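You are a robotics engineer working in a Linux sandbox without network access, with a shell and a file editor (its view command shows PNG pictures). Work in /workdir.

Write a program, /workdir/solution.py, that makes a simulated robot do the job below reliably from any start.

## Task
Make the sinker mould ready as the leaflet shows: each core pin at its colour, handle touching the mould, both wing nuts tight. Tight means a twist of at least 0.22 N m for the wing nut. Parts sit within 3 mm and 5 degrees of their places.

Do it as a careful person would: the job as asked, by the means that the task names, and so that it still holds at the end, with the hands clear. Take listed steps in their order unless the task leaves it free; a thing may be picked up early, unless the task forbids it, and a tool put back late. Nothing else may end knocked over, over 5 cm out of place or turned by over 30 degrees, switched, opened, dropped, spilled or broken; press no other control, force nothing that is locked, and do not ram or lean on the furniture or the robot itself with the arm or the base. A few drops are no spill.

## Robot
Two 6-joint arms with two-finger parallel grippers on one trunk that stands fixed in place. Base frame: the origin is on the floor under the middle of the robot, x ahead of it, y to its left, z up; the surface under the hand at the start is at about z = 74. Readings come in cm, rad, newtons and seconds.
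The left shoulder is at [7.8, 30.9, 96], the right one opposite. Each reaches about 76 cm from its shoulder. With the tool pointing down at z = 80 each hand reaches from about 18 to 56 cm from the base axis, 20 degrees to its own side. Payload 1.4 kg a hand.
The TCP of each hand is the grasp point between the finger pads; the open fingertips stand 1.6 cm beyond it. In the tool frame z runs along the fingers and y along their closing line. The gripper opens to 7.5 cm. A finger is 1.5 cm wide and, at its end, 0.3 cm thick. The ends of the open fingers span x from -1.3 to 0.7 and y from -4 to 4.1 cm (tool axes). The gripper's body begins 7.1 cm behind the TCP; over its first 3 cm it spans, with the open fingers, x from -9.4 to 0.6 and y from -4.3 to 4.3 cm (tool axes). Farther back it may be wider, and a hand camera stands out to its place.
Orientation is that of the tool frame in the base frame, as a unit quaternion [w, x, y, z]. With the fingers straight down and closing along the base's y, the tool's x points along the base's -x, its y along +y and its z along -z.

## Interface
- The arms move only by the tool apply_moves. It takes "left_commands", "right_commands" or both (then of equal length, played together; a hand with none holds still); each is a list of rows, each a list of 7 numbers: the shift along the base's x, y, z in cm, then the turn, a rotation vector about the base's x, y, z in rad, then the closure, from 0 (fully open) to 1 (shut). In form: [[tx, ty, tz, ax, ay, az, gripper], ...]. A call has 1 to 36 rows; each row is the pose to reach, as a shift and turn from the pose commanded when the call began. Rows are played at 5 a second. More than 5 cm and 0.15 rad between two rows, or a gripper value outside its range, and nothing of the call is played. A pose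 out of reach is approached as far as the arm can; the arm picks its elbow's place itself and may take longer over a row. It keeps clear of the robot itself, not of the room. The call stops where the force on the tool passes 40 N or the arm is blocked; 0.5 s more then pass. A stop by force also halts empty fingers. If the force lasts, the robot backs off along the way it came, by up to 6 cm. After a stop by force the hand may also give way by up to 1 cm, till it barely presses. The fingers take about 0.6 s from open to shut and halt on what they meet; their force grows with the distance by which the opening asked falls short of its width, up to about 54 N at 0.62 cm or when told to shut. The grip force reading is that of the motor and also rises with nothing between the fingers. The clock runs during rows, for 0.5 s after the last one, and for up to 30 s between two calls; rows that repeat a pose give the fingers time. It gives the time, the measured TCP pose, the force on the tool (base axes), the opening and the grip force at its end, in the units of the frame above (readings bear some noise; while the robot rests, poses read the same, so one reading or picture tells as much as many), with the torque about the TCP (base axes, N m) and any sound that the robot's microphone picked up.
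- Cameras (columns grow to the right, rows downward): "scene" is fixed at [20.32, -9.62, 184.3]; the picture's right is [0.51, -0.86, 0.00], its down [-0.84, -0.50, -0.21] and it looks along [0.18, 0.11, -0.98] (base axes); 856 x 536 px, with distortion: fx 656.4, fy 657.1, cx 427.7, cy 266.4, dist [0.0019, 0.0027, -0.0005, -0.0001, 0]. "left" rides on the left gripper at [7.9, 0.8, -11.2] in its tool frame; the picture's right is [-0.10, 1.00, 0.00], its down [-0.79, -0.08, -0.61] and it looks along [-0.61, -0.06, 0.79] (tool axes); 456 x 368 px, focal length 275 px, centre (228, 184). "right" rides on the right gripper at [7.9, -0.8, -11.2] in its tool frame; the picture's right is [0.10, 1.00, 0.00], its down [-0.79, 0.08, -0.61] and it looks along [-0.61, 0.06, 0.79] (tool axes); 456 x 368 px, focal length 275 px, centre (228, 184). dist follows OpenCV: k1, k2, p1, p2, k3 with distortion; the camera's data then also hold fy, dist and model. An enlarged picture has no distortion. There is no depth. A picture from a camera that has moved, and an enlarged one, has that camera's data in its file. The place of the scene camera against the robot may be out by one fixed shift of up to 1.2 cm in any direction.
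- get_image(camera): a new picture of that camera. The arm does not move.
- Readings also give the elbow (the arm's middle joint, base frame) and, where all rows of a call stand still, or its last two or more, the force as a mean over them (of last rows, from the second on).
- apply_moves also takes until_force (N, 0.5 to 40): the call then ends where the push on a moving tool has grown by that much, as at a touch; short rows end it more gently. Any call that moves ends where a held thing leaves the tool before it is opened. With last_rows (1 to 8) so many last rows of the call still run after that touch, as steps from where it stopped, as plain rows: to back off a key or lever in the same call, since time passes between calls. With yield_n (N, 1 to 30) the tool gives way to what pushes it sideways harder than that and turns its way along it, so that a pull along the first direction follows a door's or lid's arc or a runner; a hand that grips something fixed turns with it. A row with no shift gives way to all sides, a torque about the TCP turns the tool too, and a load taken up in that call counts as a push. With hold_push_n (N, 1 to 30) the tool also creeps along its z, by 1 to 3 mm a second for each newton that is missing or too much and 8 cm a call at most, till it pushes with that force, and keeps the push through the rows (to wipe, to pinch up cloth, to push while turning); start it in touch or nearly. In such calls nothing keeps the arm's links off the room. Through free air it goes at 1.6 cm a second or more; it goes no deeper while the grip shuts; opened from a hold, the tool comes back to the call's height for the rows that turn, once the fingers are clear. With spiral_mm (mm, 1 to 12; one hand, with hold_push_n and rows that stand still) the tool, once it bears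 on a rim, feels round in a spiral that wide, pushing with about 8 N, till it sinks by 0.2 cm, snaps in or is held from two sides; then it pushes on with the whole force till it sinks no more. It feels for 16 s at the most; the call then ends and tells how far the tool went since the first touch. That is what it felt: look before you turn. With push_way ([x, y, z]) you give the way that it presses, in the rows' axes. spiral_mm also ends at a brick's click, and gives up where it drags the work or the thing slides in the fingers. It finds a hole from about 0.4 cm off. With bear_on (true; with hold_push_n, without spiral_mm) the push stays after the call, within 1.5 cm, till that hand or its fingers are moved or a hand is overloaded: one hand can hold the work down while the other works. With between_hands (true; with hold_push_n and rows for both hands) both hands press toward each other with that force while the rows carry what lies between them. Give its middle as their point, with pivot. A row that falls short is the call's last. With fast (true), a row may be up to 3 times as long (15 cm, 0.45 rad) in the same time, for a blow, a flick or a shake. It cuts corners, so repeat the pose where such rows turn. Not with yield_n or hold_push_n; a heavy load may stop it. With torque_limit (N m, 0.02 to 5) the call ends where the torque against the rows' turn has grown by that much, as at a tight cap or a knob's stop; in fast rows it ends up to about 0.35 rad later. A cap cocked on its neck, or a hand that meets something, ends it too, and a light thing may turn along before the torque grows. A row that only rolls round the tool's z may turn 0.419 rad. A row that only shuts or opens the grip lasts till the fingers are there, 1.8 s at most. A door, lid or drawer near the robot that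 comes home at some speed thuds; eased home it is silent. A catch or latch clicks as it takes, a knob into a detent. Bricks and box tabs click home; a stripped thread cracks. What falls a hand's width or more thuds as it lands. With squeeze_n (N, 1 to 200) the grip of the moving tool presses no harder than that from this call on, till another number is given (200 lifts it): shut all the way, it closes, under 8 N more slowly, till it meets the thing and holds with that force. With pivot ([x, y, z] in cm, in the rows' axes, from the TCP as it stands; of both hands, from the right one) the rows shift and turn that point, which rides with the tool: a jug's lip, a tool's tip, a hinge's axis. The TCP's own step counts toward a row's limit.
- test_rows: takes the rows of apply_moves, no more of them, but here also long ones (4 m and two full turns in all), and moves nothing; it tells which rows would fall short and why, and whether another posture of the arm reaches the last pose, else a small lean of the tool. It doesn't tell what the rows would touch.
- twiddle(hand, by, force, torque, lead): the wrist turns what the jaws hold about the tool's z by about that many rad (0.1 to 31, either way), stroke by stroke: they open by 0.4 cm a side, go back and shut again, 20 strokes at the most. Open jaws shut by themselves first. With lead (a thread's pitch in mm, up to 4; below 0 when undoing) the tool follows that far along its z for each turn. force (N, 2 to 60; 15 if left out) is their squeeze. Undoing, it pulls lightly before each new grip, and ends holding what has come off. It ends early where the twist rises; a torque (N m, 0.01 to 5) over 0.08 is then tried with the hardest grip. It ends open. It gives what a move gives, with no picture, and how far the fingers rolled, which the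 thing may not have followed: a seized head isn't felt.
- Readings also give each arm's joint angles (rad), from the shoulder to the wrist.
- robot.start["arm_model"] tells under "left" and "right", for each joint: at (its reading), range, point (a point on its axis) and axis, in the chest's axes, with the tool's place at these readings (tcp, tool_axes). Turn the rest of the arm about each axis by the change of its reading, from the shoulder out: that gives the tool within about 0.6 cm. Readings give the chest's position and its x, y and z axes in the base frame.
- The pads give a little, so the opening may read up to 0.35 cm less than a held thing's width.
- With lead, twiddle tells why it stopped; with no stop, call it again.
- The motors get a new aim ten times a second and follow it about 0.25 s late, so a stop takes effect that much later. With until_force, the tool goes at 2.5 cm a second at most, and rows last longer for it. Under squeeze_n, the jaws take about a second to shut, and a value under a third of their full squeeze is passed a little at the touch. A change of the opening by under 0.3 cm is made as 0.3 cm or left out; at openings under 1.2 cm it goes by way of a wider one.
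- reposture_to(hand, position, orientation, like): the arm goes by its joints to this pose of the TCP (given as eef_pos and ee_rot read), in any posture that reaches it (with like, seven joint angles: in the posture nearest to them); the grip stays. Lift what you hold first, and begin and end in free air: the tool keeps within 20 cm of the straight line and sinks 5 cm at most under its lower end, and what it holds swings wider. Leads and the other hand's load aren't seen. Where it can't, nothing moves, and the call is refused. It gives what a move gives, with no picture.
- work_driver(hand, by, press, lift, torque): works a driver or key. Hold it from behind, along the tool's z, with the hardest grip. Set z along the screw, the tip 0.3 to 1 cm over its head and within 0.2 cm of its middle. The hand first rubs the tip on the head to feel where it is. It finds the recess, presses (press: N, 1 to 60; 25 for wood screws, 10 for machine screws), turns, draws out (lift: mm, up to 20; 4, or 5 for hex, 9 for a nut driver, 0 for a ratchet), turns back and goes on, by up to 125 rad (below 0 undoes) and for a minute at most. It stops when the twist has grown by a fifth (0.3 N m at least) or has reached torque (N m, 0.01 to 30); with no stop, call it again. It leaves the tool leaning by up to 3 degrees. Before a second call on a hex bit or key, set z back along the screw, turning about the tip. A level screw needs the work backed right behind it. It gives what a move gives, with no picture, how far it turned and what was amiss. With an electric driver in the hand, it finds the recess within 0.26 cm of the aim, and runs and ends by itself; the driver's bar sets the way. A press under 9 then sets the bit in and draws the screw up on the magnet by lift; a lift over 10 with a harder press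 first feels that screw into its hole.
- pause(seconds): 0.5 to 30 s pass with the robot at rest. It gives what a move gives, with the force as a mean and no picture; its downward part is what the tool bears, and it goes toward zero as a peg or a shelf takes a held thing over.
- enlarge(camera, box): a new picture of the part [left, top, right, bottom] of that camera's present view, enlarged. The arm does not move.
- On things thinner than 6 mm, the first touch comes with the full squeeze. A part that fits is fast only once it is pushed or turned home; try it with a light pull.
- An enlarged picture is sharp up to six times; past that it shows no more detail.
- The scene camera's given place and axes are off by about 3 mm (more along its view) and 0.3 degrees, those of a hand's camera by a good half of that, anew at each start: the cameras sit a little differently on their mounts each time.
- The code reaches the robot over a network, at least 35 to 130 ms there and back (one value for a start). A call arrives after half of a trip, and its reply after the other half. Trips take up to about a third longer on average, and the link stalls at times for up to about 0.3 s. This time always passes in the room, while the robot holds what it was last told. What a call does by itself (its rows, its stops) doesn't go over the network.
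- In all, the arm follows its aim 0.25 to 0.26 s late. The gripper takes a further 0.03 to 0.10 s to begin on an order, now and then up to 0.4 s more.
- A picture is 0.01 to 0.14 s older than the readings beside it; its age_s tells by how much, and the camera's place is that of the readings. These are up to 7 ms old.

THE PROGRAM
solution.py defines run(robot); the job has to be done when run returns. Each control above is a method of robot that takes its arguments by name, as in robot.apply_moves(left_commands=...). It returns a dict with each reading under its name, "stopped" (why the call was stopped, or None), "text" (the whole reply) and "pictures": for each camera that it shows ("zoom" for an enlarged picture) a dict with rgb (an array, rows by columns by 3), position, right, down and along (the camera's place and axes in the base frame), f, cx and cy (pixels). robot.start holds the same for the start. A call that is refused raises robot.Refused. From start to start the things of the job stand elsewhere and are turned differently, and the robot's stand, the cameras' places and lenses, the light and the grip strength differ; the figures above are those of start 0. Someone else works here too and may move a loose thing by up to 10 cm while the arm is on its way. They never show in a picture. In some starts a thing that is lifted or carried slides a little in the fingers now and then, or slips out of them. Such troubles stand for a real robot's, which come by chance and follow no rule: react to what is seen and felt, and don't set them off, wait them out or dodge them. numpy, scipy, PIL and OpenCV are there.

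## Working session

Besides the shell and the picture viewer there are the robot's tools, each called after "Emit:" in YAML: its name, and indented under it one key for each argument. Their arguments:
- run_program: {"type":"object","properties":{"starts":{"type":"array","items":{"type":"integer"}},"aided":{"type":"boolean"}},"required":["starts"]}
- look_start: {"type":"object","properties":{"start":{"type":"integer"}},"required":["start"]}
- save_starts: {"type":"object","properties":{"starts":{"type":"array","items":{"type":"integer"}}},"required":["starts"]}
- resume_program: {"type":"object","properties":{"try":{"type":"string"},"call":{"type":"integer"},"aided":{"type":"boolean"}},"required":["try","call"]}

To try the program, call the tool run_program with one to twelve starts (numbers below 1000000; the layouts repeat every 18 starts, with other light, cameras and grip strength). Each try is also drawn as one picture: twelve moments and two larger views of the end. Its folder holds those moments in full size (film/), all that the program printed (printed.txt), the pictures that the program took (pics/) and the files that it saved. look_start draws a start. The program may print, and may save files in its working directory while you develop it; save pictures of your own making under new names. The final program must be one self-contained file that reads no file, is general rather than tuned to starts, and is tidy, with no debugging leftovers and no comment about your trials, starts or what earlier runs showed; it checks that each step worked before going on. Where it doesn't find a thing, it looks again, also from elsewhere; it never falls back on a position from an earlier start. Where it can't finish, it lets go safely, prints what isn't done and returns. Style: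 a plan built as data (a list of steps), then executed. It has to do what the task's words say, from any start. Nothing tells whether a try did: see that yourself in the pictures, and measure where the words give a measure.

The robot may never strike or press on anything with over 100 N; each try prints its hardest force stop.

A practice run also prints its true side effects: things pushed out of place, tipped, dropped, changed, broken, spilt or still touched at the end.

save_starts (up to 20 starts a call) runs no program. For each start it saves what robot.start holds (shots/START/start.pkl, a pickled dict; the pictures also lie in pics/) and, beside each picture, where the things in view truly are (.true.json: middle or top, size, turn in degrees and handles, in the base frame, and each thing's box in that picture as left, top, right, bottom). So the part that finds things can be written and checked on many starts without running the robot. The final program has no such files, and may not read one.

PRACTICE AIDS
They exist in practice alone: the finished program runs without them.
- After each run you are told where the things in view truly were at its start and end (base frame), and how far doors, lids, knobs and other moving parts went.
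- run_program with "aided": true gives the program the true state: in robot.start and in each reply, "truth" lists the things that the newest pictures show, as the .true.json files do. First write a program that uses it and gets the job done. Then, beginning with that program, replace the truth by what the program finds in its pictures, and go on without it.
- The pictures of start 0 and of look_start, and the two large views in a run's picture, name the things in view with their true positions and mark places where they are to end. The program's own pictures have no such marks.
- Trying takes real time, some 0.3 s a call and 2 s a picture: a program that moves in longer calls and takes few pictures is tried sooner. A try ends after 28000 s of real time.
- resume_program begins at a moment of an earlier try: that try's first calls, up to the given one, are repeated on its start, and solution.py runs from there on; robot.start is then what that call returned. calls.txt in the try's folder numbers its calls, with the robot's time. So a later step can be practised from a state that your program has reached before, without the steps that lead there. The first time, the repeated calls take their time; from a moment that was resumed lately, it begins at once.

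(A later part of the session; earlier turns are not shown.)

Emit:
run_program:
  starts: [13,8,12,17]
  aided: true

```text
start 13: the program ran to its end; ended at 1009 s after 834 calls; force stops 0; side effects: none; picture: runs/030_start13/film.png
truly, at the start (base frame, cm): sinker mould middle [61.6, -11.3, 77.1], turned -88.0 degrees; blue core pin middle [59.8, 21.9, 76.8], turned -89.0 degrees; red core pin middle [59.7, 25.5, 76.8], turned -89.0 degrees; yellow core pin middle [59.6, 29.1, 76.8], turned -89.0 degrees; red core pin middle [60.0, 11.1, 76.8], turned -89.0 degrees; blue core pin middle [59.8, 18.3, 76.8], turned -89.0 degrees; yellow core pin middle [59.9, 14.7, 76.8], turned -89.0 degrees; brass dowel middle [68.2, 24.3, 76.6], turned 91.0 degrees; brass dowel middle [47.3, 14.0, 75.4], turned -101.0 degrees; mould top middle [65.7, -42.8, 76.9], turned -91.0 degrees; thick washer middle [56.9, -32.6, 76.1], turned 89.0 degrees; thick washer middle [56.8, -37.6, 76.1], turned 89.0 degrees; wing nut middle [48.8, -41.7, 75.0], turned -166.0 degrees; wing nut middle [52.8, -55.3, 76.2], turned -88.0 degrees; pin board middle [61.1, 20.1, 75.5], turned -89.0 degrees
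truly, at the end (base frame, cm): sinker mould middle [44.5, -10.7, 77.1], turned -90.0 degrees; red core pin middle [45.4, -6.3, 77.0], turned -89.0 degrees; yellow core pin middle [45.4, -9.3, 77.0], turned -90.0 degrees; red core pin middle [45.4, -12.2, 77.0], turned -90.0 degrees; blue core pin middle [45.4, -15.2, 77.0], turned -90.0 degrees; yellow core pin middle [45.4, -18.3, 77.0], turned -90.0 degrees; brass dowel middle [48.2, -20.5, 76.8], turned 45.0 degrees; mould top middle [65.7, -42.8, 76.9], turned -91.0 degrees; thick washer middle [56.9, -32.6, 76.1], turned 89.0 degrees; thick washer middle [56.8, -37.6, 76.1], turned 89.0 degrees; wing nut middle [48.8, -41.7, 75.0], turned -166.0 degrees; wing nut middle [52.8, -55.3, 76.2], turned -88.0 degrees; clamp board middle [61.2, -42.7, 75.2], turned -91.0 degrees
calls 834 real 570 s cpu 114
[834 570s] Not done: top on the mould; left washer on its stud; right washer on its stud; left nut on its stud; right nut on its stud; left nut tight;

start 8: the program ran to its end; ended at 3727 s after 2511 calls; force stops 0; side effects: none; picture: runs/030_start8/film.png
truly, at the start (base frame, cm): sinker mould middle [54.5, 4.5, 77.1], turned -93.0 degrees; blue core pin middle [53.5, 39.1, 76.8], turned -88.0 degrees; red core pin middle [53.4, 42.7, 76.8], turned -88.0 degrees; yellow core pin middle [53.3, 46.3, 76.8], turned -88.0 degrees; red core pin middle [53.8, 28.3, 76.8], turned -88.0 degrees; blue core pin middle [53.6, 35.5, 76.8], turned -88.0 degrees; yellow core pin middle [53.7, 31.9, 76.8], turned -88.0 degrees; brass dowel middle [61.9, 41.6, 76.6], turned 92.0 degrees; brass dowel middle [64.6, 9.2, 75.4], turned -52.0 degrees; mould top middle [56.1, -27.7, 76.9],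 turned -65.0 degrees; thick washer middle [43.7, -22.5, 76.1], turned 115.0 degrees; thick washer middle [45.9, -27.0, 76.1], turned 115.0 degrees; wing nut middle [47.5, -32.9, 76.2], turned -54.0 degrees; wing nut middle [52.3, -47.3, 74.8], turned -170.0 degrees; clamp board middle [52.1, -29.6, 75.2], turned -65.0 degrees; pin board middle [54.9, 37.4, 75.5], turned -88.0 degrees
truly, at the end (base frame, cm): sinker mould middle [44.2, 4.6, 77.1], turned -93.0 degrees; blue core pin middle [45.5, 12.0, 77.0], turned -93.0 degrees; red core pin middle [45.0, 3.1, 77.0], turned -93.0 degrees; yellow core pin middle [44.7, -2.9, 77.0], turned -93.0 degrees; red core pin middle [45.3, 9.0, 77.0], turned -93.0 degrees; blue core pin middle [44.8, 0.1, 77.0], turned -93.0 degrees; yellow core pin middle [45.2, 6.1, 77.0], turned -93.0 degrees; brass dowel middle [48.5, 14.2, 76.8], turned 10.0 degrees; brass dowel middle [47.4, -5.4, 76.8], turned -88.0 degrees; mould top middle [46.3, 4.5, 77.7], turned -93.0 degrees; thick washer middle [46.3, 15.9, 78.6], turned 147.0 degrees; thick washer middle [45.0, -6.8, 78.6], turned 118.0 degrees; wing nut middle [46.4, 15.9, 79.8], turned 11.0 degrees; wing nut middle [45.1, -6.8, 79.8], turned 50.0 degrees; pin board middle [54.9, 37.4, 75.5], turned -88.0 degrees; clamp board middle [52.1, -29.6, 75.2], turned -65.0 degrees
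calls 2511 real 2011 s cpu 192
[2511 2011s] Not done: mould back in its place

start 12: the program ran to its end; ended at 3752 s after 2523 calls; force stops 0; side effects: none; picture: runs/030_start12/film.png
truly, at the start (base frame, cm): sinker mould middle [55.6, -0.5, 77.1], turned -90.0 degrees; blue core pin middle [55.9, 33.2, 76.8], turned -86.0 degrees; red core pin middle [55.7, 36.8, 76.8], turned -86.0 degrees; yellow core pin middle [55.4, 40.4, 76.8], turned -86.0 degrees; red core pin middle [56.7, 22.4, 76.8], turned -86.0 degrees; blue core pin middle [56.2, 29.6, 76.8], turned -86.0 degrees; yellow core pin middle [56.4, 26.0, 76.8], turned -86.0 degrees; brass dowel middle [64.3, 36.0, 76.6], turned 94.0 degrees; brass dowel middle [65.5, -5.5, 75.4], turned 73.0 degrees; mould top middle [60.1, -34.2, 76.9], turned -86.0 degrees; thick washer middle [50.4, -24.8, 76.1], turned 94.0 degrees; thick washer middle [50.8, -29.8, 76.1], turned 94.0 degrees; wing nut middle [45.9, -36.3, 75.3], turned 19.0 degrees; wing nut middle [51.9, -39.6, 76.2], turned 70.0 degrees; clamp board middle [55.6, -34.5, 75.2], turned -86.0 degrees; pin board middle [57.4, 31.5, 75.5], turned -86.0 degrees
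truly, at the end (base frame, cm): sinker mould middle [46.1, -0.6, 77.1], turned -90.0 degrees; blue core pin middle [47.0, 6.9, 77.0], turned -90.0 degrees; red core pin middle [47.0, 3.9, 77.0], turned -90.0 degrees; yellow core pin middle [46.9, -8.1, 77.0], turned -91.0 degrees; red core pin middle [46.9, -2.1, 77.0], turned -90.0 degrees; blue core pin middle [46.9, -5.1, 77.0], turned -91.0 degrees; yellow core pin middle [47.0, 0.9, 77.0], turned -90.0 degrees; brass dowel middle [49.8, -10.4, 76.8], turned 11.0 degrees; mould top middle [48.3, -0.6, 77.7], turned -90.0 degrees; thick washer middle [47.7, 10.7, 78.6], turned 134.0 degrees; thick washer middle [47.5, -12.1, 78.6], turned 104.0 degrees; wing nut middle [47.5, -12.0, 79.8], turned 76.0 degrees; wing nut middle [47.7, 10.8, 79.8], turned 28.0 degrees; clamp board middle [55.6, -34.5, 75.2], turned -86.0 degrees; pin board middle [57.4, 31.5, 75.5], turned -86.0 degrees
calls 2523 real 2130 s cpu 162
[2523 2130s] Not done: mould back in its place

start 17: the program ran to its end; ended at 363 s after 216 calls; force stops 0; side effects: none; picture: runs/030_start17/film.png
truly, at the start (base frame, cm): sinker mould middle [45.5, 6.1, 77.1], turned -92.0 degrees; blue core pin middle [49.9, 39.7, 76.8], turned -83.0 degrees; red core pin middle [49.5, 43.3, 76.8], turned -83.0 degrees; yellow core pin middle [49.0, 46.9, 76.8], turned -83.0 degrees; red core pin middle [51.3, 29.0, 76.8], turned -83.0 degrees; blue core pin middle [50.4, 36.2, 76.8], turned -83.0 degrees; yellow core pin middle [50.8, 32.6, 76.8], turned -83.0 degrees; brass dowel middle [58.1, 43.0, 76.6], turned 97.0 degrees; brass dowel middle [67.7, 31.2, 75.4], turned -142.0 degrees; mould top middle [53.6, -27.3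, 76.9], turned -94.0 degrees; thick washer middle [45.4, -16.6, 76.1], turned 86.0 degrees; thick washer middle [45.0, -21.6, 76.1], turned 86.0 degrees; wing nut middle [39.1, -26.8, 75.0], turned 50.0 degrees; wing nut middle [38.1, -39.8, 74.9], turned -66.0 degrees; pin board middle [51.4, 38.1, 75.5], turned -83.0 degrees; clamp board middle [49.1, -26.9, 75.2], turned -94.0 degrees
truly, at the end (base frame, cm): sinker mould middle [45.5, 6.1, 77.1], turned -92.0 degrees; blue core pin middle [49.9, 39.7, 76.8], turned -83.0 degrees; red core pin middle [49.5, 43.3, 76.8], turned -83.0 degrees; yellow core pin middle [49.0, 46.9, 76.8], turned -83.0 degrees; red core pin middle [51.3, 29.0, 76.8], turned -83.0 degrees; blue core pin middle [50.4, 36.2, 76.8], turned -83.0 degrees; yellow core pin middle [50.8, 32.6, 76.8], turned -83.0 degrees; brass dowel middle [49.4, 15.8, 76.8], turned 80.0 degrees; brass dowel middle [67.7, 31.2, 75.4], turned -142.0 degrees; mould top middle [53.6, -27.3, 76.9], turned -94.0 degrees; thick washer middle [45.4, -16.6, 76.1], turned 86.0 degrees; wing nut middle [39.1, -26.8, 75.0], turned 50.0 degrees; wing nut middle [38.1, -39.8, 74.9], turned -66.0 degrees; pin board middle [51.4, 38.1, 75.5], turned -83.0 degrees; clamp board middle [49.1, -26.9, 75.2], turned -94.0 degrees
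calls 216 real 232 s cpu 89
[216 232s] Not done: right dowel in its hole; mould within reach for the pins; blue pin in groove 1; red pin in groove 2; yellow pin in groove 3; red
```

```bash
cd /workdir/dev; ./S 030; grep -h -E "< (drag|lane|check_fix)" ../runs/030_start13/log.txt | cut -c1-170 | head -14;  grep -h -E "< (drag|lane|check_fix)" ../runs/030_start12/log.txt | cut -c1-170 | head -16
```

```text
== 030_start12 2523 calls 2130s
  (rec3) 118:mw (SURP3,drag3,check3) 197:ld 253:rd 294:mw 294:1 360:2 411:3 456:4 509:5 568:6 646:to (press1,mend1) 757:lw 810:rw 851:ln 903:rn (rec1) 
  921 right nut on its stud: the nut is not where it was
   925:rn 1004:lnT (take_14,tq2) 1202:rnT (take_14,tq2) 1401:mb (SURP8,drag8,check8) 
  1552 mould back in its place: the mould would not slide back
   1556:mb (SURP8,drag8,check8) 
  1708 mould back in its place: the mould would not slide back
   (check1) 1720:mb (SURP8,drag8,check8) 
  1871 mould back in its place: the mould would not slide back
   1875:mb (SURP8,drag8,check8) 
  2028 mould back in its place: the mould would not slide back
   (check1) 2040:mb (SURP8,drag8,check8) 
  2190 mould back in its place: the mould would not slide back
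   2194:mb (SURP8,drag8,check8) 
  2355 mould back in its place: the mould would not slide back
   2359:mb (SURP8,drag8,check8) 
  2517 mould back in its place: the mould would not slide back
  2523 Not done: mould back in its place
== 030_start13 834 calls 570s
  (rec3) 106:mw (SURP5,drag5,check5) 232:ld 279:rd 326:mw 326:1 401:2 469:3 517:4 583:5 632:6 679:to 
  695 top on the mould: neither arm can bring the top to its place
   699:to 
  717 top on the mould: neither arm can bring the top to its place
   (check1) 729:to 
  753 top on the mould: neither arm can bring the top to its place
   757:to 
  766 top on the mould: neither arm can bring the top to its place
   (check1) 778:to 
  802 top on the mould: neither arm can bring the top to its place
   806:to 
  815 top on the mould: neither arm can bring the top to its place
   819:to 
  828 top on the mould: neither arm can bring the top to its place
  834 Not done: top on the mould; left washer on its stud; right washer on its stud; left nut on its stud; right nut on its stud; left nut tight;
== 030_start17 216 calls 232s
  (rec3) 106:mw 106:ld (rec1) 
  122 left dowel in its hole: the dowel is not where it was
   126:ld 171:rd 
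  171 right dowel in its hole: neither arm can bring the dowel to its place
   175:rd 
  175 right dowel in its hole: neither arm can bring the dowel to its place
   (check1) 186:rd 
  186 right dowel in its hole: neither arm can bring the dowel to its place
   190:rd 
  190 right dowel in its hole: neither arm can bring the dowel to its place
   (check1) 202:rd 
  202 right dowel in its hole: neither arm can bring the dowel to its place
   206:rd 
  206 right dowel in its hole: neither arm can bring the dowel to its place
   210:rd 
  210 right dowel in its hole: neither arm can bring the dowel to its place
  216 Not done: right dowel in its hole; mould within reach for the pins; blue pin in groove 1; red pin in groove 2; yellow pin in groove 3; red p
== 030_start8 2511 calls 2011s
  (rec3) 114:mw (SURP4,drag4,check4) 216:ld 257:rd 320:mw 320:1 367:2 436:3 485:4 541:5 594:6 667:to 
  692 apply_moves stopped in row 10 (right hand): the held thing left the tool; the commanded pose is now the me
  692 top on the mould: stopped in row 10 (right hand): the held thing left the tool; the commanded pose is now the measured one
   (rec1) 700:to (press1) 774:lw 853:rw 907:ln 971:rn (set_d2) 1076:lnT (take_14,tq2) 1282:rnT (take_14,tq2) 1484:mb (SURP8,drag8,check8) 
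  1624 mould back in its place: the mould would not slide back
   1628:mb (SURP8,drag8,check8) 
  1765 mould back in its place: the mould would not slide back
   (check1) 1776:mb (SURP8,drag8,check8) 
  1920 mould back in its place: the mould would not slide back
   1924:mb (SURP8,drag8,check8) 
  2064 mould back in its place: the mould would not slide back
   (check1) 2075:mb (SURP8,drag8,check8) 
  2215 mould back in its place: the mould would not slide back
   2219:mb (SURP8,drag8,check8) 
  2358 mould back in its place: the mould would not slide back
   2362:mb (SURP8,drag8,check8) 
  2505 mould back in its place: the mould would not slide back
  2511 Not done: mould back in its place
[106 114s] < lane 17.2272359855424 
[118 122s] < drag right right [-4.99 -0.3  -0.  ] play 0.0 lean 35 -> [ 60.93 -10.56] -98 F [0.8 0.  0.3] 
[124 127s] < check_fixtures [ 60.59 -10.78] -96.4 [59.1, -11.9, 77.1] -97.0 
[146 142s] < drag left left [-8.9  -0.54 -0.  ] play 0.0 lean 45 -> [56.5  -9.32] -77 F [2.9 0.9 0.7] 
[152 145s] < check_fixtures [56.3  -9.02] -79.3 [54.8, -10.6, 77.1] -81.0 
[174 158s] < drag right right [-7.88 -0.47 -0.  ] play 0.0 lean 21 -> [ 52.54 -10.12] -98 F [-0.2 -2.3 -0.1] 
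[180 161s] < check_fixtures [ 52.18 -10.45] -95.7 [50.5, -11.4, 77.1] -97.0 
[202 174s] < drag left left [-7.97 -0.48 -0.  ] play 0.0 lean 25 -> [48.38 -9.33] -77 F [2.3 0.3 0. ] 
[208 177s] < check_fixtures [48.21 -9.1 ] -80.3 [46.7, -10.3, 77.1] -82.0 
[226 188s] < drag right right [-3.52 -0.21 -0.  ] play 0.0 lean 4 -> [46.21 -9.63] -91 F [-0.2 -1.3 -0.9] 
[232 191s] < check_fixtures [46.14 -9.69] -88.8 [44.5, -10.8, 77.1] -90.0 
[326 240s] < lane 0.06954274345223865 
[729 471s] < check_fixtures [45.93 -9.61] -88.7 [44.5, -10.7, 77.1] -90.0 
[778 515s] < check_fixtures [45.91 -9.58] -88.7 [44.5, -10.7, 77.1] -90.0 
[118 128s] < lane 11.095091834637529 
[136 139s] < drag right right [-5.    0.07 -0.  ] play 0.0 lean 26 -> [54.64 -1.31] -103 F [ 2.9 -0.7 -0.1] 
[142 143s] < check_fixtures [54.42 -1.65] -100.9 [53.0, -1.0, 77.1] -100.0 
[165 157s] < drag left left [-9.    0.12 -0.  ] play 0.0 lean 25 -> [50.03 -0.16] -79 F [ 1.9  1.1 -1.2] 
[171 160s] < check_fixtures [49.72  0.09] -81.8 [48.2, -0.1, 77.1] -82.0 
[191 172s] < drag right right [-5.49  0.07 -0.  ] play 0.0 lean 15 -> [46.98 -0.36] -96 F [ 2.3 -1.3 -0.6] 
[197 175s] < check_fixtures [46.68 -0.66] -93.2 [45.2, -0.5, 77.1] -93.0 
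[294 226s] < lane 0.7055594906511189 
[1414 1016s] < drag right right [ 5.86 -0.08  0.  ] play 0.5 lean 5 -> [46.87 -0.53] -92 F [2.1 2.9 2.6] 
[1419 1020s] < check_fixtures [46.61 -0.67] -93.0 [45.2, -0.5, 77.1] -93.0 
[1433 1034s] < drag right right [ 5.89 -0.08  0.  ] play 0.6 lean 5 -> [46.92 -0.48] -91 F [-0.6  1.3  2.1] 
[1438 1038s] < check_fixtures [46.65 -0.67] -93.0 [45.3, -0.5, 77.1] -93.0 
[1452 1052s] < drag right right [ 5.88 -0.08  0.  ] play 0.6 lean 5 -> [46.94 -0.56] -91 F [1.2 2.2 1.4] 
[1457 1055s] < check_fixtures [46.66 -0.7 ] -93.0 [45.3, -0.5, 77.1] -93.0 
[1471 1070s] < drag right right [ 5.9  -0.08  0.  ] play 0.6 lean 5 -> [46.96 -0.58] -91 F [-2.7 -0.4  2.8] 
[1476 1074s] < check_fixtures [46.68 -0.67] -93.0 [45.3, -0.5, 77.1] -93.0 
```

```bash
cd /workdir/dev; wc -l p*.py xr.py; cat p93_slide.py; cat p95_job.py
```

```text
    17 p00_head.py
    84 p10_geom.py
    57 p20_arm.py
   257 p30_vision.py
   139 p40_shapes.py
   304 p50_cell.py
   218 p60_find.py
   267 p70_parts.py
   378 p80_work.py
   277 p90_hands.py
   110 p92_nuts.py
    84 p93_slide.py
   268 p95_job.py
    12 pc.py
     9 pl.py
    47 pm.py
    52 xr.py
  2580 total
# ---------------------------------------------------------------- sliding the mould

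HANDY = 46.0  # How far ahead of the robot the mould is easy to work on.


class Slider(Fitter):
    """Slides the mould over the table, one end at a time."""

    def lane(self, most):
        """How far, up to so much, the mould can come toward the robot without nearing anything."""
        rim = [(x, y, -2.5) for x in np.linspace(-15, 15, 21) for y in (-7.8, -3, 3.4) if y < -7 or abs(x) > 14]
        for shape, T in self.things(self.mould):
            rooms = [shape.distances(T, apply(self.mould.T, rim - way * EY)).min() for way in np.arange(0, most + 1)]
            most = min([most] + [way - 1 for way, room in enumerate(rooms) if room < min(1.0, rooms[0] - 0.1)])
        return most

    def stance(self, point, depth, way, width):
        """The arm and the tool frame that best bring the fingertips to a point, and along a way from there."""
        frames = [tool_for(point, spin[:3, 1], rad(lean), depth) for spin in SPINS for lean in range(0, 51, 5)]
        options = [(max(strain(arm, shifted(T, by)) for by in (0 * way, way, 2 * EZ)), arm, T) for arm in self.arms.values() for T in frames]
        for cost, arm, T in sorted(options, key=lambda option: option[0]):
            if cost < math.inf and clearance(T, width, self.obstacles()) > 0.5:
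                return arm, T
        raise Trouble('neither arm can get at the mould')

    def pull(self, side, way):
        """Takes a stud between the fingers and draws it along."""
        stud = STUDS[side] + (STUD_TOP - 0.6) * EZ
        arm, T = self.stance(apply(self.mould.T, stud), 0.7, way, 3.4)
        grip, arm.closure = inv(self.mould.T) @ T, 1 - 3.4 / JAWS
        self.travel(arm, shifted(T, HOVER * EZ))
        if self.mould not in self.look(arm):
            raise Trouble('the mould is not where it was')
        arm.line_to(self.mould.T @ grip, 0.7)
        arm.settle(self.mould.T @ grip, (0, 0, 1), 0.2, 0.2, 3)
        arm.grip(0)
        if not 0.4 < arm.width < 1.1:
            raise Trouble('the fingers missed the stud')
        self.drag(arm, side, way, 0.0)
        self.let_go(arm, 3.4)

    def shove(self, side, way):
        """Sets the shut fingertips against the front of the block, near a stud, and pushes that along."""
        ahead = self.mould.T[:3, 1]
        arm, T = self.stance(apply(self.mould.T, (STUDS[side][0], -4.6, -1.0)), 0.3, way + 1.5 * ahead, 0)
        pose, arm.closure = inv(self.mould.T) @ T, 1.0
        self.travel(arm, shifted(T, 5 * EZ))
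        if self.mould not in self.look(arm):
            raise Trouble('the mould is not where it was')
        arm.line_to(self.mould.T @ pose, 0.7)
        arm.settle(self.mould.T @ pose, (0, 0, 1), 0.3, 0.25, 3)
        self.drag(arm, side, way, clearance(arm.tool(), 0, [(Shape([MOULD.solids[0]] + TOP.solids), self.mould.T)], 0))
        arm.line_to(shifted(arm.tool(), -ahead), 0.5, free=False)
        arm.line_to(shifted(arm.tool(), 5 * EZ), 0.8, free=False)
        arm.resync()

    def drag(self, arm, side, way, play):
        """Moves the hand that bears on one end of the mould after so much play. The mould turns about its other end."""
        start, pivot = shifted(arm.tool(), play * unit(way)), frame(apply(self.mould.T, -STUDS[side] * EX - 2 * EY))
        lever = apply(self.mould.T, STUDS[side]) - pivot[:3, 3]
        try:
            arm.haul(shifted(start, way))
        finally:
            moved = lever + gap(arm.tool(), start)[:3] * (1, 1, 0)
            turn = flat(*(moved - norm(lever) * unit(moved))[:2], 0, rotvec(turn_between(lever, moved))[2])
            self.mould.forget(pivot @ turn @ inv(pivot) @ self.mould.T, vec(0.6, 0.6, rad(3)))

    def slide_mould(self, goal, way, method):
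        """Slides the mould along a way till both studs are about level with their places at a goal. Tells whether they are."""
        for part in self.parts:
            if part.anchor is self.mould and not part.home:
                part.put(self.pin_board, part.T, part.spread)
        for _ in range(8):
            left = {side: way @ (apply(goal, stud) - apply(self.mould.T, stud)) for side, stud in STUDS.items()}
            other, side = sorted(left, key=left.get)
            if left[side] < 1.2:
                return True
            try:
                method(side, way * min(left[side], left[side] - left[other] + 5))
            except Trouble as trouble:
                print('sliding the mould: %s' % trouble)
                self.recover()
            self.check_fixtures([self.mould])
        return False
# ---------------------------------------------------------------- the job

# A step: the part that it is about, if any, that part's seat in the mould's frame, the method that gets it there,
# and the titles of the earlier steps whose parts it covers.
Step = namedtuple('Step', 'title part seat method covers', defaults=[()])

# How a part goes in: the heights over its seat at which it enters, is surely in, and may be let go;
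# then the height from which it is lowered, and the tolerances there across (cm) and in its turn (degrees).
Entry = namedtuple('Entry', 'meets caught releases approach')
ENTRIES = {'dowel': Entry(1.6, 0.95, [0.8], (0.35, 0.05, 1.5)),
           'top': Entry(STUD_TOP, STUD_TOP - 0.8, [0.2, 0.7, 1.2, 1.8, 2.4], (0.5, 0.06, (1, 1, 0.3))),
           'washer': Entry(1.9, 1.25, [1.0], (0.35, 0.06, 2)),
           'nut': Entry(0.8, 0.2, [0.0], (0.35, 0.06, 2))}
GONE = np.full(6, 99.0)


class Job(Slider):
    """Carries out steps, and keeps track of which of them hold."""

    def __init__(self, robot):
        super().__init__(robot)
        self.plan, self.done = [], {}

    # The methods of the steps.

    def draw_near(self, step):
        """Slides the mould to where the arms work well, as far as the table before it is free."""
        toward, way = -self.mould.T[:3, 1], self.lane(self.mould.T[0, 3] - HANDY)
        if way > 2.5:
            self.slide_mould(shifted(self.mould.T, way * toward), toward, self.pull)
        self.done[step.title] = self.mould

    def put_back(self, step):
        away = self.origin[:3, 1]
        if not self.slide_mould(shifted(self.origin, -1.5 * away), away, self.shove):
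            raise Trouble('the mould would not slide back')
        self.done[step.title] = self.mould

    def bring(self, step, rises):
        """Takes up the step's part. Gives the arm, the seat as the part is turned, and the height and opening at which to let go."""
        alike = SPINS if step.part == 'nut' else KINDS[step.part].alike
        move = self.fetch(step.part, [(self.mould.T @ shifted(step.seat, rise * EZ) @ turn, rise - rises[0]) for rise in rises for turn in alike])
        goal = inv(self.mould.T) @ move.goal
        return move.arm, frame(step.seat[:3, 3], goal), goal[2, 3] - step.seat[2, 3], move.release

    def hover(self, arm, goal):
        self.travel(arm, self.mould.T @ goal @ inv(self.held))

    def put_on(self, step):
        """Lets a part down into its hole or over its studs."""
        entry = ENTRIES[step.part]
        arm, seat, rise, opening = self.bring(step, entry.releases)
        self.hover(arm, shifted(seat, (entry.meets + 2.5) * EZ))
        point = seat[:3, 3] * (1, 1, 0) + EZ * (0 if step.part == 'dowel' else STUD_TOP)
        self.engage(arm, shifted(seat, entry.meets * EZ), point, entry.meets - entry.caught, entry.approach)
        if step.part == 'top':
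            self.sink(arm, shifted(seat, rise * EZ))
        if step.part == 'nut':
            seat = flat(*seat[:3, 3], yaw_of(self.placed(arm)))
        self.leave(arm, step, seat, opening)
        if step.part == 'top':
            self.press(vec(0, -1.6, TOP_THICK), 10)

    def lay_in(self, step):
        """Lays a pin in its groove and slides it in."""
        arm, seat, _, opening = self.bring(step, [0.0])
        self.hover(arm, shifted(seat, 2.5 * EZ))
        for _ in range(4):
            self.align(arm, shifted(seat, -0.4 * EY), seat[:3, 3] * (1, 0, 0), 0.45, 0.05, (2, 2, 0.6))
            arm.feel(2)
            arm.feel(1.5, 1.5)
            self.watch(arm, seat[:3, 3])
            miss = gap(self.placed(arm), seat)
            if abs(miss[0]) < 0.15 and miss[2] < 0.25:
                self.slide_in(arm, seat)
                return self.leave(arm, step, seat, opening)
        raise Trouble('the %s would not lie in its groove' % step.part)

    def slide_in(self, arm, seat):
        """Pushes the pin in the hand along its groove till its handle touches the mould."""
        for force in (3, 4, 6):
            arm.push(self.mould.T[:3, :3] @ vec(0, force, -1))
            self.watch(arm, seat[:3, 3])
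            if self.placed(arm)[1, 3] > seat[1, 3] - 0.1:
                return

    def tighten(self, step):
        nut = self.done[step.covers[-1]]
        self.screw_down(nut, self.mould.T @ step.seat)
        self.done[step.title] = nut

    def leave(self, arm, step, seat, opening):
        """Lets go of the step's part on its seat."""
        part = self.holding
        self.let_go(arm, opening)
        part.put(self.mould, self.mould.T @ seat, spread_of(0.03, 0.5))
        part.home, self.done[step.title] = True, part

    # Checks and repairs.

    def miss(self, arm, part):
        """How far a part is off its seat, as a nudge in the mould's axes, seen from where the arm last looked.

        It is GONE if the part does not show where it should, and None if too little of that place shows."""
        view, others = self.close_up(arm, part)
        if part.name == 'dowel' and any(other.name == 'top' for other in self.done.values()):
            end = apply(part.T, [0.25 * spin[:3, 0] + 1.4 * EZ * np.sign(part.T[2, 2]) for spin in SPINS])
            if not view.inside(view.project(end)).all() or arm.gripper()[0].blocks(arm.tool(), view.camera[:3, 3], end, 0.2).any():
                return None
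            return np.zeros(6) if paint_at(view, end) == 'yellow' else GONE
        if len(edges(view, part.shape, part.T, others)) < (350 if part.name == 'top' else 45):
            return None
        if part.name == 'nut':
            return np.zeros(6) if self.read_nut(arm, part) and part.local[2, 3] < STUD_TOP - 0.5 else GONE
        leeway = spread_of((0.04, 0.4, 0.08) if part.kind.name == 'pin' else (0.04, 0.04, 0.4), 4, self.mould.T)
        seen = sight(view, others, part.shape, part.T, leeway + self.mould.doubt(arm, part.middle()), 0.6)
        return turned_by(self.mould.T).T @ gap(seen.T, part.T) if seen.quality > (0.45 if part.name == 'washer' else 0.6) else GONE

    def inspect(self, part):
        """The part's miss, looked at again from other sides while it seems to be off its seat."""
        misses = []
        for bearing in (None, 0, 30, -30):
            if bearing is not None:
                self.go_and_see(part.middle(), 30 if part.name == 'top' else 20, bearing)
            miss = self.miss(self.active, part) if self.active else None
            if miss is not None:
                if seated(part, miss):
                    return miss
                misses.append(miss)
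        return min(misses, key=norm, default=np.zeros(6))

    def mend(self, part, miss):
        """Pushes a pin or the top home if it is just short of its seat. Tells whether it was."""
        if part.name == 'top' and norm(miss[:2]) < 0.4 and miss[2] < 2:
            self.look(self.press(vec(np.clip(-300 * miss[4], -6, 6), np.clip(30 * miss[3], -1.7, 1.7), TOP_THICK), 12))
            return True
        if part.kind.name != 'pin' or max(abs(miss[0]), abs(miss[2])) > 0.2 or abs(miss[1]) > 1.5:
            return False
        seat, pose = part.local, shifted(part.T, self.mould.T[:3, 1] * miss[1])
        move = best_move(list(self.arms.values()), part.kind, pose, lambda held: [(pose, 0)], self.obstacles(part))
        if move:
            part.put(self.mould, pose, spread_of((0.04, 0.15, 0.04), 1, self.mould.T))
            try:
                self.grasp(part, move)
                self.slide_in(move.arm, seat)
                self.let_go(move.arm, move.release)
            except Trouble:
                self.recover()
            part.put(self.mould, self.mould.T @ seat, spread_of(0.03, 0.5))
            self.look(move.arm)
        return move is not None

    def review(self, titles):
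        """Makes sure that the parts of these steps are on their seats."""
        if self.active and titles:
            self.look(self.active)
        for title in titles:
            part = self.done[title]
            miss = self.inspect(part)
            for _ in range(3):
                if not seated(part, miss) and self.mend(part, miss):
                    miss = self.inspect(part)
            if not seated(part, miss / 2):
                self.undo(part)
                self.refind(part)
                raise Trouble('not as it should be: ' + title)

    def undo(self, part):
        """Counts the steps about this part as not done."""
        self.done = {title: other for title, other in self.done.items() if other is not part}
        part.home, self.mould.closed = False, self.mould.closed and part.name != 'top'

    def move_aside(self, part):
        """Moves a part from the mould to a free piece of the table. Tells whether an arm could."""
        kind, arms = part.kind, list(self.arms.values())
        for rest, spot in itertools.product(kind.rests, self.free_spots(part)):
            move = best_move(arms, kind, part.T, functools.partial(set_downs, kind, rest, spot, part.T), self.obstacles(part))
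            if move:
                self.undo(part)
                self.pick(part, move)
                self.set_down(move.arm, move.goal, move.release, at_rest(kind, rest, move.goal, spot))
                return True
        return False

    def uncover(self, step):
        """Takes off what has been put over a step's seat."""
        for later in reversed(self.plan):
            if later.title in self.done and step.title in later.covers:
                part = self.done[later.title]
                if part.name == 'nut' and part.local[2, 3] < 2.3:
                    raise Trouble('the nut over it is screwed on')
                self.uncover(later)
                if not self.move_aside(part):
                    raise Trouble('the %s over it cannot be taken off' % part.name)

    def clear_mould(self, step):
        """Takes off what has fallen on the mould, unless it is the very part that the step needs."""
        over = apply(self.mould.T, [(x, y, z) for x in range(-12, 13) for y in range(-4, 3) for z in (0.5, 1.9)])
        for part in [part for part in self.parts if not part.home]:
            if self.loose(step.part) != [part] and part.shape.distances(part.T, over).min() < 0.4:
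                self.move_aside(part)

    # The run.

    def carry_out(self, plan):
        """Does the first step that does not hold, till all do or one keeps failing."""
        self.plan, troubles = plan, Counter()
        while True:
            step = next((step for step in plan if step.title not in self.done), None)
            try:
                if step is None:
                    return self.review([step.title for step in plan if step.part not in (None, 'dowel')])
                if troubles[step.title] in (2, 4):
                    self.check_fixtures(self.fixtures)
                self.clear_mould(step)
                self.uncover(step)
                self.review(step.covers)
                step.method(self, step)
                self.review([step.title, *step.covers] if step.part else [])
                self.mould.closed |= step.part == 'top'
            except Trouble as trouble:
                title = step.title if step else 'last look'
                print('%s: %s' % (title, trouble))
                troubles[title] += 1
                self.recover()
                if troubles[title] > 6:
                    return


def seated(part, miss):
    if part.kind.name == 'pin':
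        return miss[1] > -0.14 and norm(miss[:3]) < 0.22 and norm(miss[[3, 5]]) < rad(2.5)
    shift, tilt = {'top': (0.14, 2), 'washer': (0.4, 12)}.get(part.name, (0.2, 4))
    return norm(miss[:3]) < shift and norm(miss[3:5]) < rad(tilt)


def make_plan(colours):
    """The leaflet's steps, for the colours of the labels from left to right."""
    dowels = [Step(side + ' dowel in its hole', 'dowel', frame(HOLES[side] - 0.2 * EZ), Job.put_on) for side in SIDE]
    pins = [Step('%s pin in groove %d' % (colour, i + 1), colour + ' pin', frame((GROOVES[i], -2.8, 0), turn_between(EZ, EY)), Job.lay_in)
            for i, colour in enumerate(colours)]
    top = [Step('top on the mould', 'top', frame(), Job.put_on, [step.title for step in dowels + pins])]
    washers = [Step(side + ' washer on its stud', 'washer', frame(STUDS[side] + 1.6 * EZ), Job.put_on, [top[0].title])
               for side in SIDE]
    nuts = [Step(side + ' nut on its stud', 'nut', frame(STUDS[side] + 2.5 * EZ), Job.put_on, [washer.title])
            for side, washer in zip(SIDE, washers)]
    tight = [Step(side + ' nut tight', 'nut', frame(STUDS[side] + 1.8 * EZ), Job.tighten, [*nut.covers, nut.title])
             for side, nut in zip(SIDE, nuts)]
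    near = [Step('mould within reach for the ' + parts, None, None, Job.draw_near) for parts in ('dowels', 'pins')]
    back = Step('mould back in its place', None, None, Job.put_back)
    return [near[0], *dowels, near[1], *pins, *top, *washers, *nuts, *tight, back]


def run(robot):
    job, plan = Job(robot), None
    for _ in range(2):
        try:
            plan = plan or make_plan(job.take_stock())
        except Trouble as trouble:
            print('looking over the bench: %s' % trouble)
            job.recover()
    if plan:
        job.carry_out(plan)
    for arm in job.arms.values():
        with contextlib.suppress(Trouble):
            job.park(arm)
    undone = [step.title for step in plan if step.title not in job.done] if plan else ['the whole job']
    print('Not done: ' + '; '.join(undone) if undone else 'The mould is ready.')
```

```bash
cd /workdir/dev; cat p50_cell.py
```

```text
# ---------------------------------------------------------------- arms and their calibration

LOWEST = np.radians([-100, -60, -70, -130, -80, -114])
HIGHEST = np.radians([100, 100, 80, -8, 80, 114])
SPARE = rad(3.5)
STIFFNESS = vec(80, 80, 80, 10, 10, 10)
FRICTION = np.radians([0.9, 1.75, 1.0, 0.72, 0.85, 0.68])
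PULSE_GAIN = vec(1.0, 0.9, 0.65, 0.62, 0.65, 0.61)
PULSE_SCATTER = np.radians([0.08, 0.15, 0.2, 0.12, 0.07, 0.08])
BACKLASH = np.radians([0.15, 0.04, 0, 0.08, 0.15, 0.18])
SAG = np.radians([0, 0.07, 0.2, 0.4, 0, 0])
WANDER = rad(0.06)
JAWS, HEAVY = 7.5, 0.2


class Trouble(Exception):
    """A step did not come off."""


class Stopped(Trouble):
    """The robot ended a move early."""


class Belief:
    """A Kalman filter over the errors of both arms and the places of the fixtures."""

    def __init__(self):
        self.x, self.P = np.zeros(0), np.zeros((0, 0))

    def add(self, values, sigma):
        n = len(self.x)
        self.x, self.P = np.r_[self.x, values], np.pad(self.P, (0, len(values)))
        self.P[n:, n:] = np.diag(np.square(sigma))
        return slice(n, len(self.x))

    def fade(self, part, keep, sigma):
        self.x[part] *= keep
        self.P[part] *= keep
        self.P[:, part] *= keep
        self.loosen(part, sigma * math.sqrt(1 - keep ** 2))

    def loosen(self, part, sigma):
        self.P[part, part] += np.eye(part.stop - part.start) * np.square(sigma)

    def update(self, model, fitted):
        """model() gives where a thing should appear and how that moves with the state; fitted is where it did."""
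        soften = np.linalg.inv(np.eye(6) + fitted.information @ spread_of(0.012, 0.04))
        H, pull, before = soften @ fitted.information, soften @ fitted.pull, self.x.copy()
        for _ in range(3):
            T, A = model()
            gain = self.P @ A.T @ np.linalg.inv(np.eye(6) + H @ A @ self.P @ A.T)
            self.x = before + gain @ (H @ (gap(fitted.T, T) + A @ (self.x - before)) + pull)
        P = self.P - gain @ H @ A @ self.P
        self.P = (P + P.T) / 2


def carried(offset):
    """Takes the nudge of a frame to that of a frame fixed to it at this offset."""
    A = np.eye(6)
    A[:3, 3:] = np.cross(np.eye(3), offset).T
    return A


def turned_by(R):
    return np.kron(np.eye(2), R[:3, :3])


class Arm:
    def __init__(self, robot, belief, hand):
        self.robot, self.belief, self.hand = robot, belief, hand
        self.offset = belief.add(np.zeros(6), np.full(6, rad(2.2)))
        self.sag = belief.add(SAG, 0.4 * SAG + 1e-6)
        self.local = belief.add(np.zeros(6), np.full(6, WANDER))
        self.mount = belief.add(np.zeros(6), [0.18] * 3 + [rad(0.3)] * 3)
        self.closure, self.payload, self.slack = 0.0, 0.0, np.zeros(6)
        self.threshold, self.drag = np.array([FRICTION, FRICTION]), 0.7 * np.array([FRICTION, FRICTION])
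        self.q = self.aim = None
        self.read(robot.start)
        picture = robot.start['pictures'][hand]
        U, _, V = np.linalg.svd(np.array([picture['right'], picture['down'], picture['along']]).T)
        self.lens = inv(forward(hand, self.q)[0]) @ frame(picture['position'], U @ V)

    # What the readings say.

    def read(self, reply):
        hand, s = self.hand, SIDE[self.hand]
        j, (w, x, y, z) = reply[hand + '_joint angles'], reply[hand + '_ee_rot']
        q = vec(-s * j[0], j[1], j[3] - math.pi / 2, j[4] - math.pi / 2, s * (j[5] - math.pi / 2), -s * j[6])
        T = frame(reply[hand + '_eef_pos'], Rotation.from_quat([x, y, z, w]).as_matrix())
        J, weight = jacobian(hand, q), 1 / np.repeat([0.005, 0.0008], 3) ** 2
        q = q + np.linalg.solve(J.T @ (J * weight[:, None]) + np.eye(6) / 0.0004 ** 2, J.T @ (weight * gap(T, forward(hand, q)[0])))
        if self.q is not None:
            step = q - self.q
            self.slack = np.clip(self.slack - step, -BACKLASH, BACKLASH)
            self.belief.fade(self.local, math.exp(-math.sqrt(norm(step) / 0.2)), WANDER)
            self.belief.loosen(self.offset, rad(0.02) * math.sqrt(norm(step)))
        self.q, self.width, self.load = q, reply[hand + '_gripper_width'], gravity(hand, q, self.payload)
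        self.force, self.torque, self.reply = vec(*reply[hand + '_force']), vec(*reply[hand + '_wrist_torque']), reply
        return reply

    def error(self, load=None):
        x = self.belief.x
        return x[self.offset] + x[self.sag] * (self.load if load is None else load) + x[self.local]

    def tool(self):
        """Where the tool truly is."""
        return forward(self.hand, self.q + self.error() + self.slack)[0]

    def joints_for(self, T):
        """The joint readings at which the tool truly is at T."""
        q = inverse(self.hand, T)[0]
        return q - self.error(gravity(self.hand, q, self.payload))

    def eye(self):
        """The camera in the tool frame."""
        return nudge(self.lens, self.belief.x[self.mount])

    def camera(self):
        return self.tool() @ self.eye()

    def camera_slope(self):
        """The camera's frame, and its nudge for a change of the belief."""
        tool, A = self.tool(), np.zeros((6, len(self.belief.x)))
        camera = tool @ self.eye()
        J = carried(camera[:3, 3] - tool[:3, 3]) @ jacobian(self.hand, self.q + self.error())
        A[:, self.offset], A[:, self.sag], A[:, self.local], A[:, self.mount] = J, J * self.load, J, turned_by(tool)
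        return camera, A

    # Pictures.

    def picture(self):
        self.wide = View(self.robot.get_image(camera=self.hand)['pictures'][self.hand], self.camera())
        return self.wide

    def zoom(self, at, size):
        """An enlarged picture that spans size cm round a point."""
        view = self.wide.moved(self.camera())
        half = view.size * np.clip(size * view.f / norm(at - view.camera[:3, 3]) / view.size[1], 1 / 6, 0.8) / 2
        middle = np.clip(view.project(at), half, view.size - half)
        reply = self.robot.enlarge(camera=self.hand, box=[int(round(v)) for v in (*(middle - half), *(middle + half))])
        return View(reply['pictures']['zoom'], self.camera())

    def gripper(self):
        return make_gripper(round(self.width, 2)), self.tool()

    def check_mount(self, view):
        """Corrects the camera's place on the hand from where the fingers show."""
        shape, eye = self.gripper()[0], self.eye()
        view = view.moved(eye)

        def model():
            A = np.zeros((6, len(self.belief.x)))
            A[:, self.mount] = -carried(-eye[:3, 3])
            return eye @ inv(self.eye()), A

        A = model()[1]
        fitted = fit([view], shape, np.eye(4), A @ self.belief.P @ A.T + spread_of(0.02, 0.05), start=slide(view, shape, np.eye(4), 8)[0])
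        if fitted.quality > 0.6:
            self.belief.update(model, fitted._replace(information=fitted.information / 4, pull=fitted.pull / 4))

    # Motion.

    def offset_for(self, force, torque=(0, 0, 0), q=None):
        """How far the joints are aimed past their places for the tool to exert a force (N) and a torque (N m)."""
        return jacobian(self.hand, self.q if q is None else q).T @ np.r_[np.asarray(force) / 100, torque] / STIFFNESS

    def holding(self, q):
        """The aim that leaves the joints at rest at q."""
        return q + self.offset_for(EZ * 9.81 * self.payload, q=q) if self.payload else q

    def order(self, control, **arguments):
        try:
            return self.read(control(**arguments))
        except self.robot.Refused as refusal:
            raise Trouble('the robot refused a move: %s' % refusal) from None

    def resync(self):
        """Sets the robot's commanded pose, which can't be read, to a known one. The hand must be in free air."""
        aim = np.clip(self.holding(self.q), LOWEST, HIGHEST)
        T = forward(self.hand, aim)[0]
        x, y, z, w = Rotation.from_matrix(T[:3, :3]).as_quat()
        self.order(self.robot.reposture_to, hand=self.hand, position=T[:3, 3].tolist(), orientation=[w, x, y, z])
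        self.aim = aim

    def aim_here(self):
        """Takes the strain off the joints."""
        self.play([self.holding(self.q)])

    def spaced(self, path, shift, turn):
        """The joint angles that follow the path's first, with more put between where a step is longer than so."""
        steps = []
        for a, b in zip(path, path[1:]):
            way = gap(forward(self.hand, b)[0], forward(self.hand, a)[0])
            n = int(max(norm(way[:3]) / shift, norm(way[3:]) / turn, abs(b - a).max() / turn)) + 1
            steps += [a + (b - a) * (i + 1) / n for i in range(n)]
        return steps

    def play(self, aims, **options):
        """Plays joint aims as rows. After a stop the commanded pose is taken to be where the arm is."""
        aims = np.clip(aims, LOWEST - SPARE, HIGHEST + SPARE)
        aims = self.spaced([self.aim, *aims], *((4.5, 0.14) if options else (14, 0.42)))
        for first in range(0, len(aims), 36):
            origin, part = forward(self.hand, self.aim)[0], aims[first:first + 36]
            rows = [[*gap(forward(self.hand, aim)[0], origin).tolist(), float(self.closure)] for aim in part]
            reply = self.order(self.robot.apply_moves, **{self.hand + '_commands': rows}, fast=not options, **options)
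            self.aim = self.q if reply['stopped'] else part[-1]
            if reply['stopped']:
                raise Stopped(reply['stopped'])
            if 'out of reach' in reply['text']:
                self.resync()
                raise Stopped('the %s arm fell short of its pose' % self.hand)

    def follow(self, path, free=True, **options):
        """Goes through joint angles, leading each joint by its friction, which it learns while it is free."""
        aims, last = [], self.q
        for q in path:
            pace = np.clip((q - last) / rad(0.25), -1, 1)
            way = (pace > 0).astype(int)
            aims.append(self.holding(q) + pace * self.drag[way, range(6)])
            last = q
        self.play(aims + [aims[-1]] * 2 + [self.holding(last)], **options)
        if free:
            self.drag[way, range(6)] += 0.3 * pace * np.clip(last - self.q, -rad(0.6), rad(0.6))
            self.drag = np.clip(self.drag, 0, 1.5 * FRICTION)

    def line_to(self, T, pace=1.2, free=True):
        """A straight move of the tool."""
        start = self.tool()
        way = gap(T, start)
        n = int(max(norm(way[:3]) / pace, norm(way[3:]) / (0.05 * pace))) + 1
        self.follow([self.joints_for(nudge(start, way * (i + 1) / n)) for i in range(n)], free)

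    def swing_to(self, *frames):
        """A move by the joints through these tool frames, slower with a heavy thing."""
        pace = 0.5 if self.payload > HEAVY else 1.0
        path = [self.q] + self.spaced([self.q] + [self.joints_for(T) for T in frames], 3.5 * pace, 0.13 * pace)
        self.follow(path[1:-1] + [0.3 * path[-2] + 0.7 * path[-1], path[-1]])

    def pulse(self, step):
        """Makes the joints slip by small steps, and learns how much of a push that takes."""
        before, moving, way = self.q, abs(step) > 1e-6, (step > 0).astype(int)
        push = np.sign(step) * (self.threshold[way, range(6)] + np.minimum(abs(step) / PULSE_GAIN, abs(step) + rad(0.8)))
        self.play([self.holding(before) + push * moving] * 2 + [self.holding(before + step)])
        short = np.clip((step - (self.q - before)) * np.sign(step), -rad(0.4), rad(0.4))
        self.threshold[way, range(6)] += 0.35 * short * moving
        self.threshold = np.clip(self.threshold, 0.45 * FRICTION, 1.6 * FRICTION)

    def descent(self, point):
        """The way a point of the tool goes when the shoulder alone lowers the arm."""
        tool, axes = forward(self.hand, self.q + self.error())
        return unit(np.cross(axes[1][1], apply(tool, point) - axes[1][0]))

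    def settle(self, T, point=(0, 0, 0), across=0.1, along=0.2, turn=1.5, way=EZ, tries=8):
        """Pulses till a point of the tool is where T puts it, within tolerances across and along a way (cm) and in
        its turn (degrees). Tells how many pulses that took."""
        scale = np.diag(1 / np.r_[across, across, along, np.ones(3) * np.radians(turn)])
        scale[:3, :3] = scale[:3, :3] @ turn_between(way, EZ * np.sign(way[2]))
        for attempt in range(tries + 1):
            tool = self.tool()
            miss = scale @ np.r_[apply(T, point) - apply(tool, point), gap(T, tool)[3:]]
            if max(norm(miss[:2]), abs(miss[2:]).max()) < 1 or attempt == tries:
                return attempt
            J = scale @ carried(tool[:3, :3] @ vec(*point)) @ jacobian(self.hand, self.q + self.error())
            size, options = (J ** 2).sum(0), []
            for use in itertools.product((0, 1), repeat=6):
                K = J * use
                step = np.linalg.solve(K.T @ K + np.diag(0.002 * size + 100), K.T @ miss)
                scatter = size @ (use * (PULSE_SCATTER + 0.1 * abs(step)) ** 2)
                options.append((norm(miss - K @ step) ** 2 + scatter + 1e3 * (not any(use)), step))
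            step = min(options, key=lambda option: option[0])[1]
            self.pulse(step + (np.sign(step) * BACKLASH + self.slack) * (abs(step) > 1e-6))

    def feel(self, force, sweep=0.0):
        """Bears down lightly (N), while the wrist wiggles round by up to sweep degrees."""
        base, push = self.holding(self.q), self.offset_for(-EZ * force)
        aims = [base + push * t + vec(0, self.drag[1, 1], 0, 0, 0, 0) for t in (0.3, 0.6, 1, 1)]
        for k in range(30 if sweep else 0):
            way = vec(0, 0, 0, math.cos(k * math.pi / 3), math.sin(k * math.pi / 3), 0)
            swing = way * rad(sweep) * min(1, k / 12) + np.clip(3 * way, -1, 1) * self.drag.mean(0)
            aims.append(aims[3] + swing * min(1, (30 - k) / 14))
        self.play(aims + [aims[3]] * 2)

    def haul(self, T):
        """A level move against an unknown load: the aims lead the joints by as much as these have been lagging."""
        lead = np.zeros(6)
        for _ in range(int(norm(gap(T, self.tool())[:2])) + 8):
            way = gap(T, self.tool())
            if norm(way[:2]) < 0.4 or norm(self.force) > 28:
                break
            way[:2] *= min(1.0, 1.2 / norm(way[:2]))
            q = self.joints_for(nudge(self.tool(), way))
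            self.play([self.aim + (q + lead - self.aim) * t for t in (0.35, 0.7, 1, 1)])
            lead += q - self.q
        self.play([(self.aim + self.q) / 2, self.q])

    def push(self, force, torque=(0, 0, 0)):
        """Builds up a force (N) and a torque (N m) with the tool."""
        base, push = self.holding(self.q), self.offset_for(force, torque)
        base = base + np.sign(push) * self.drag.mean(0) * (abs(push) > rad(0.1))
        self.play([base + push * t for t in (0.2, 0.4, 0.6, 0.8, 1, 1, 1)])

    def grip(self, width):
        self.closure = float(np.clip(1 - width / JAWS, 0, 1))
        self.play([self.aim] * 3)
```

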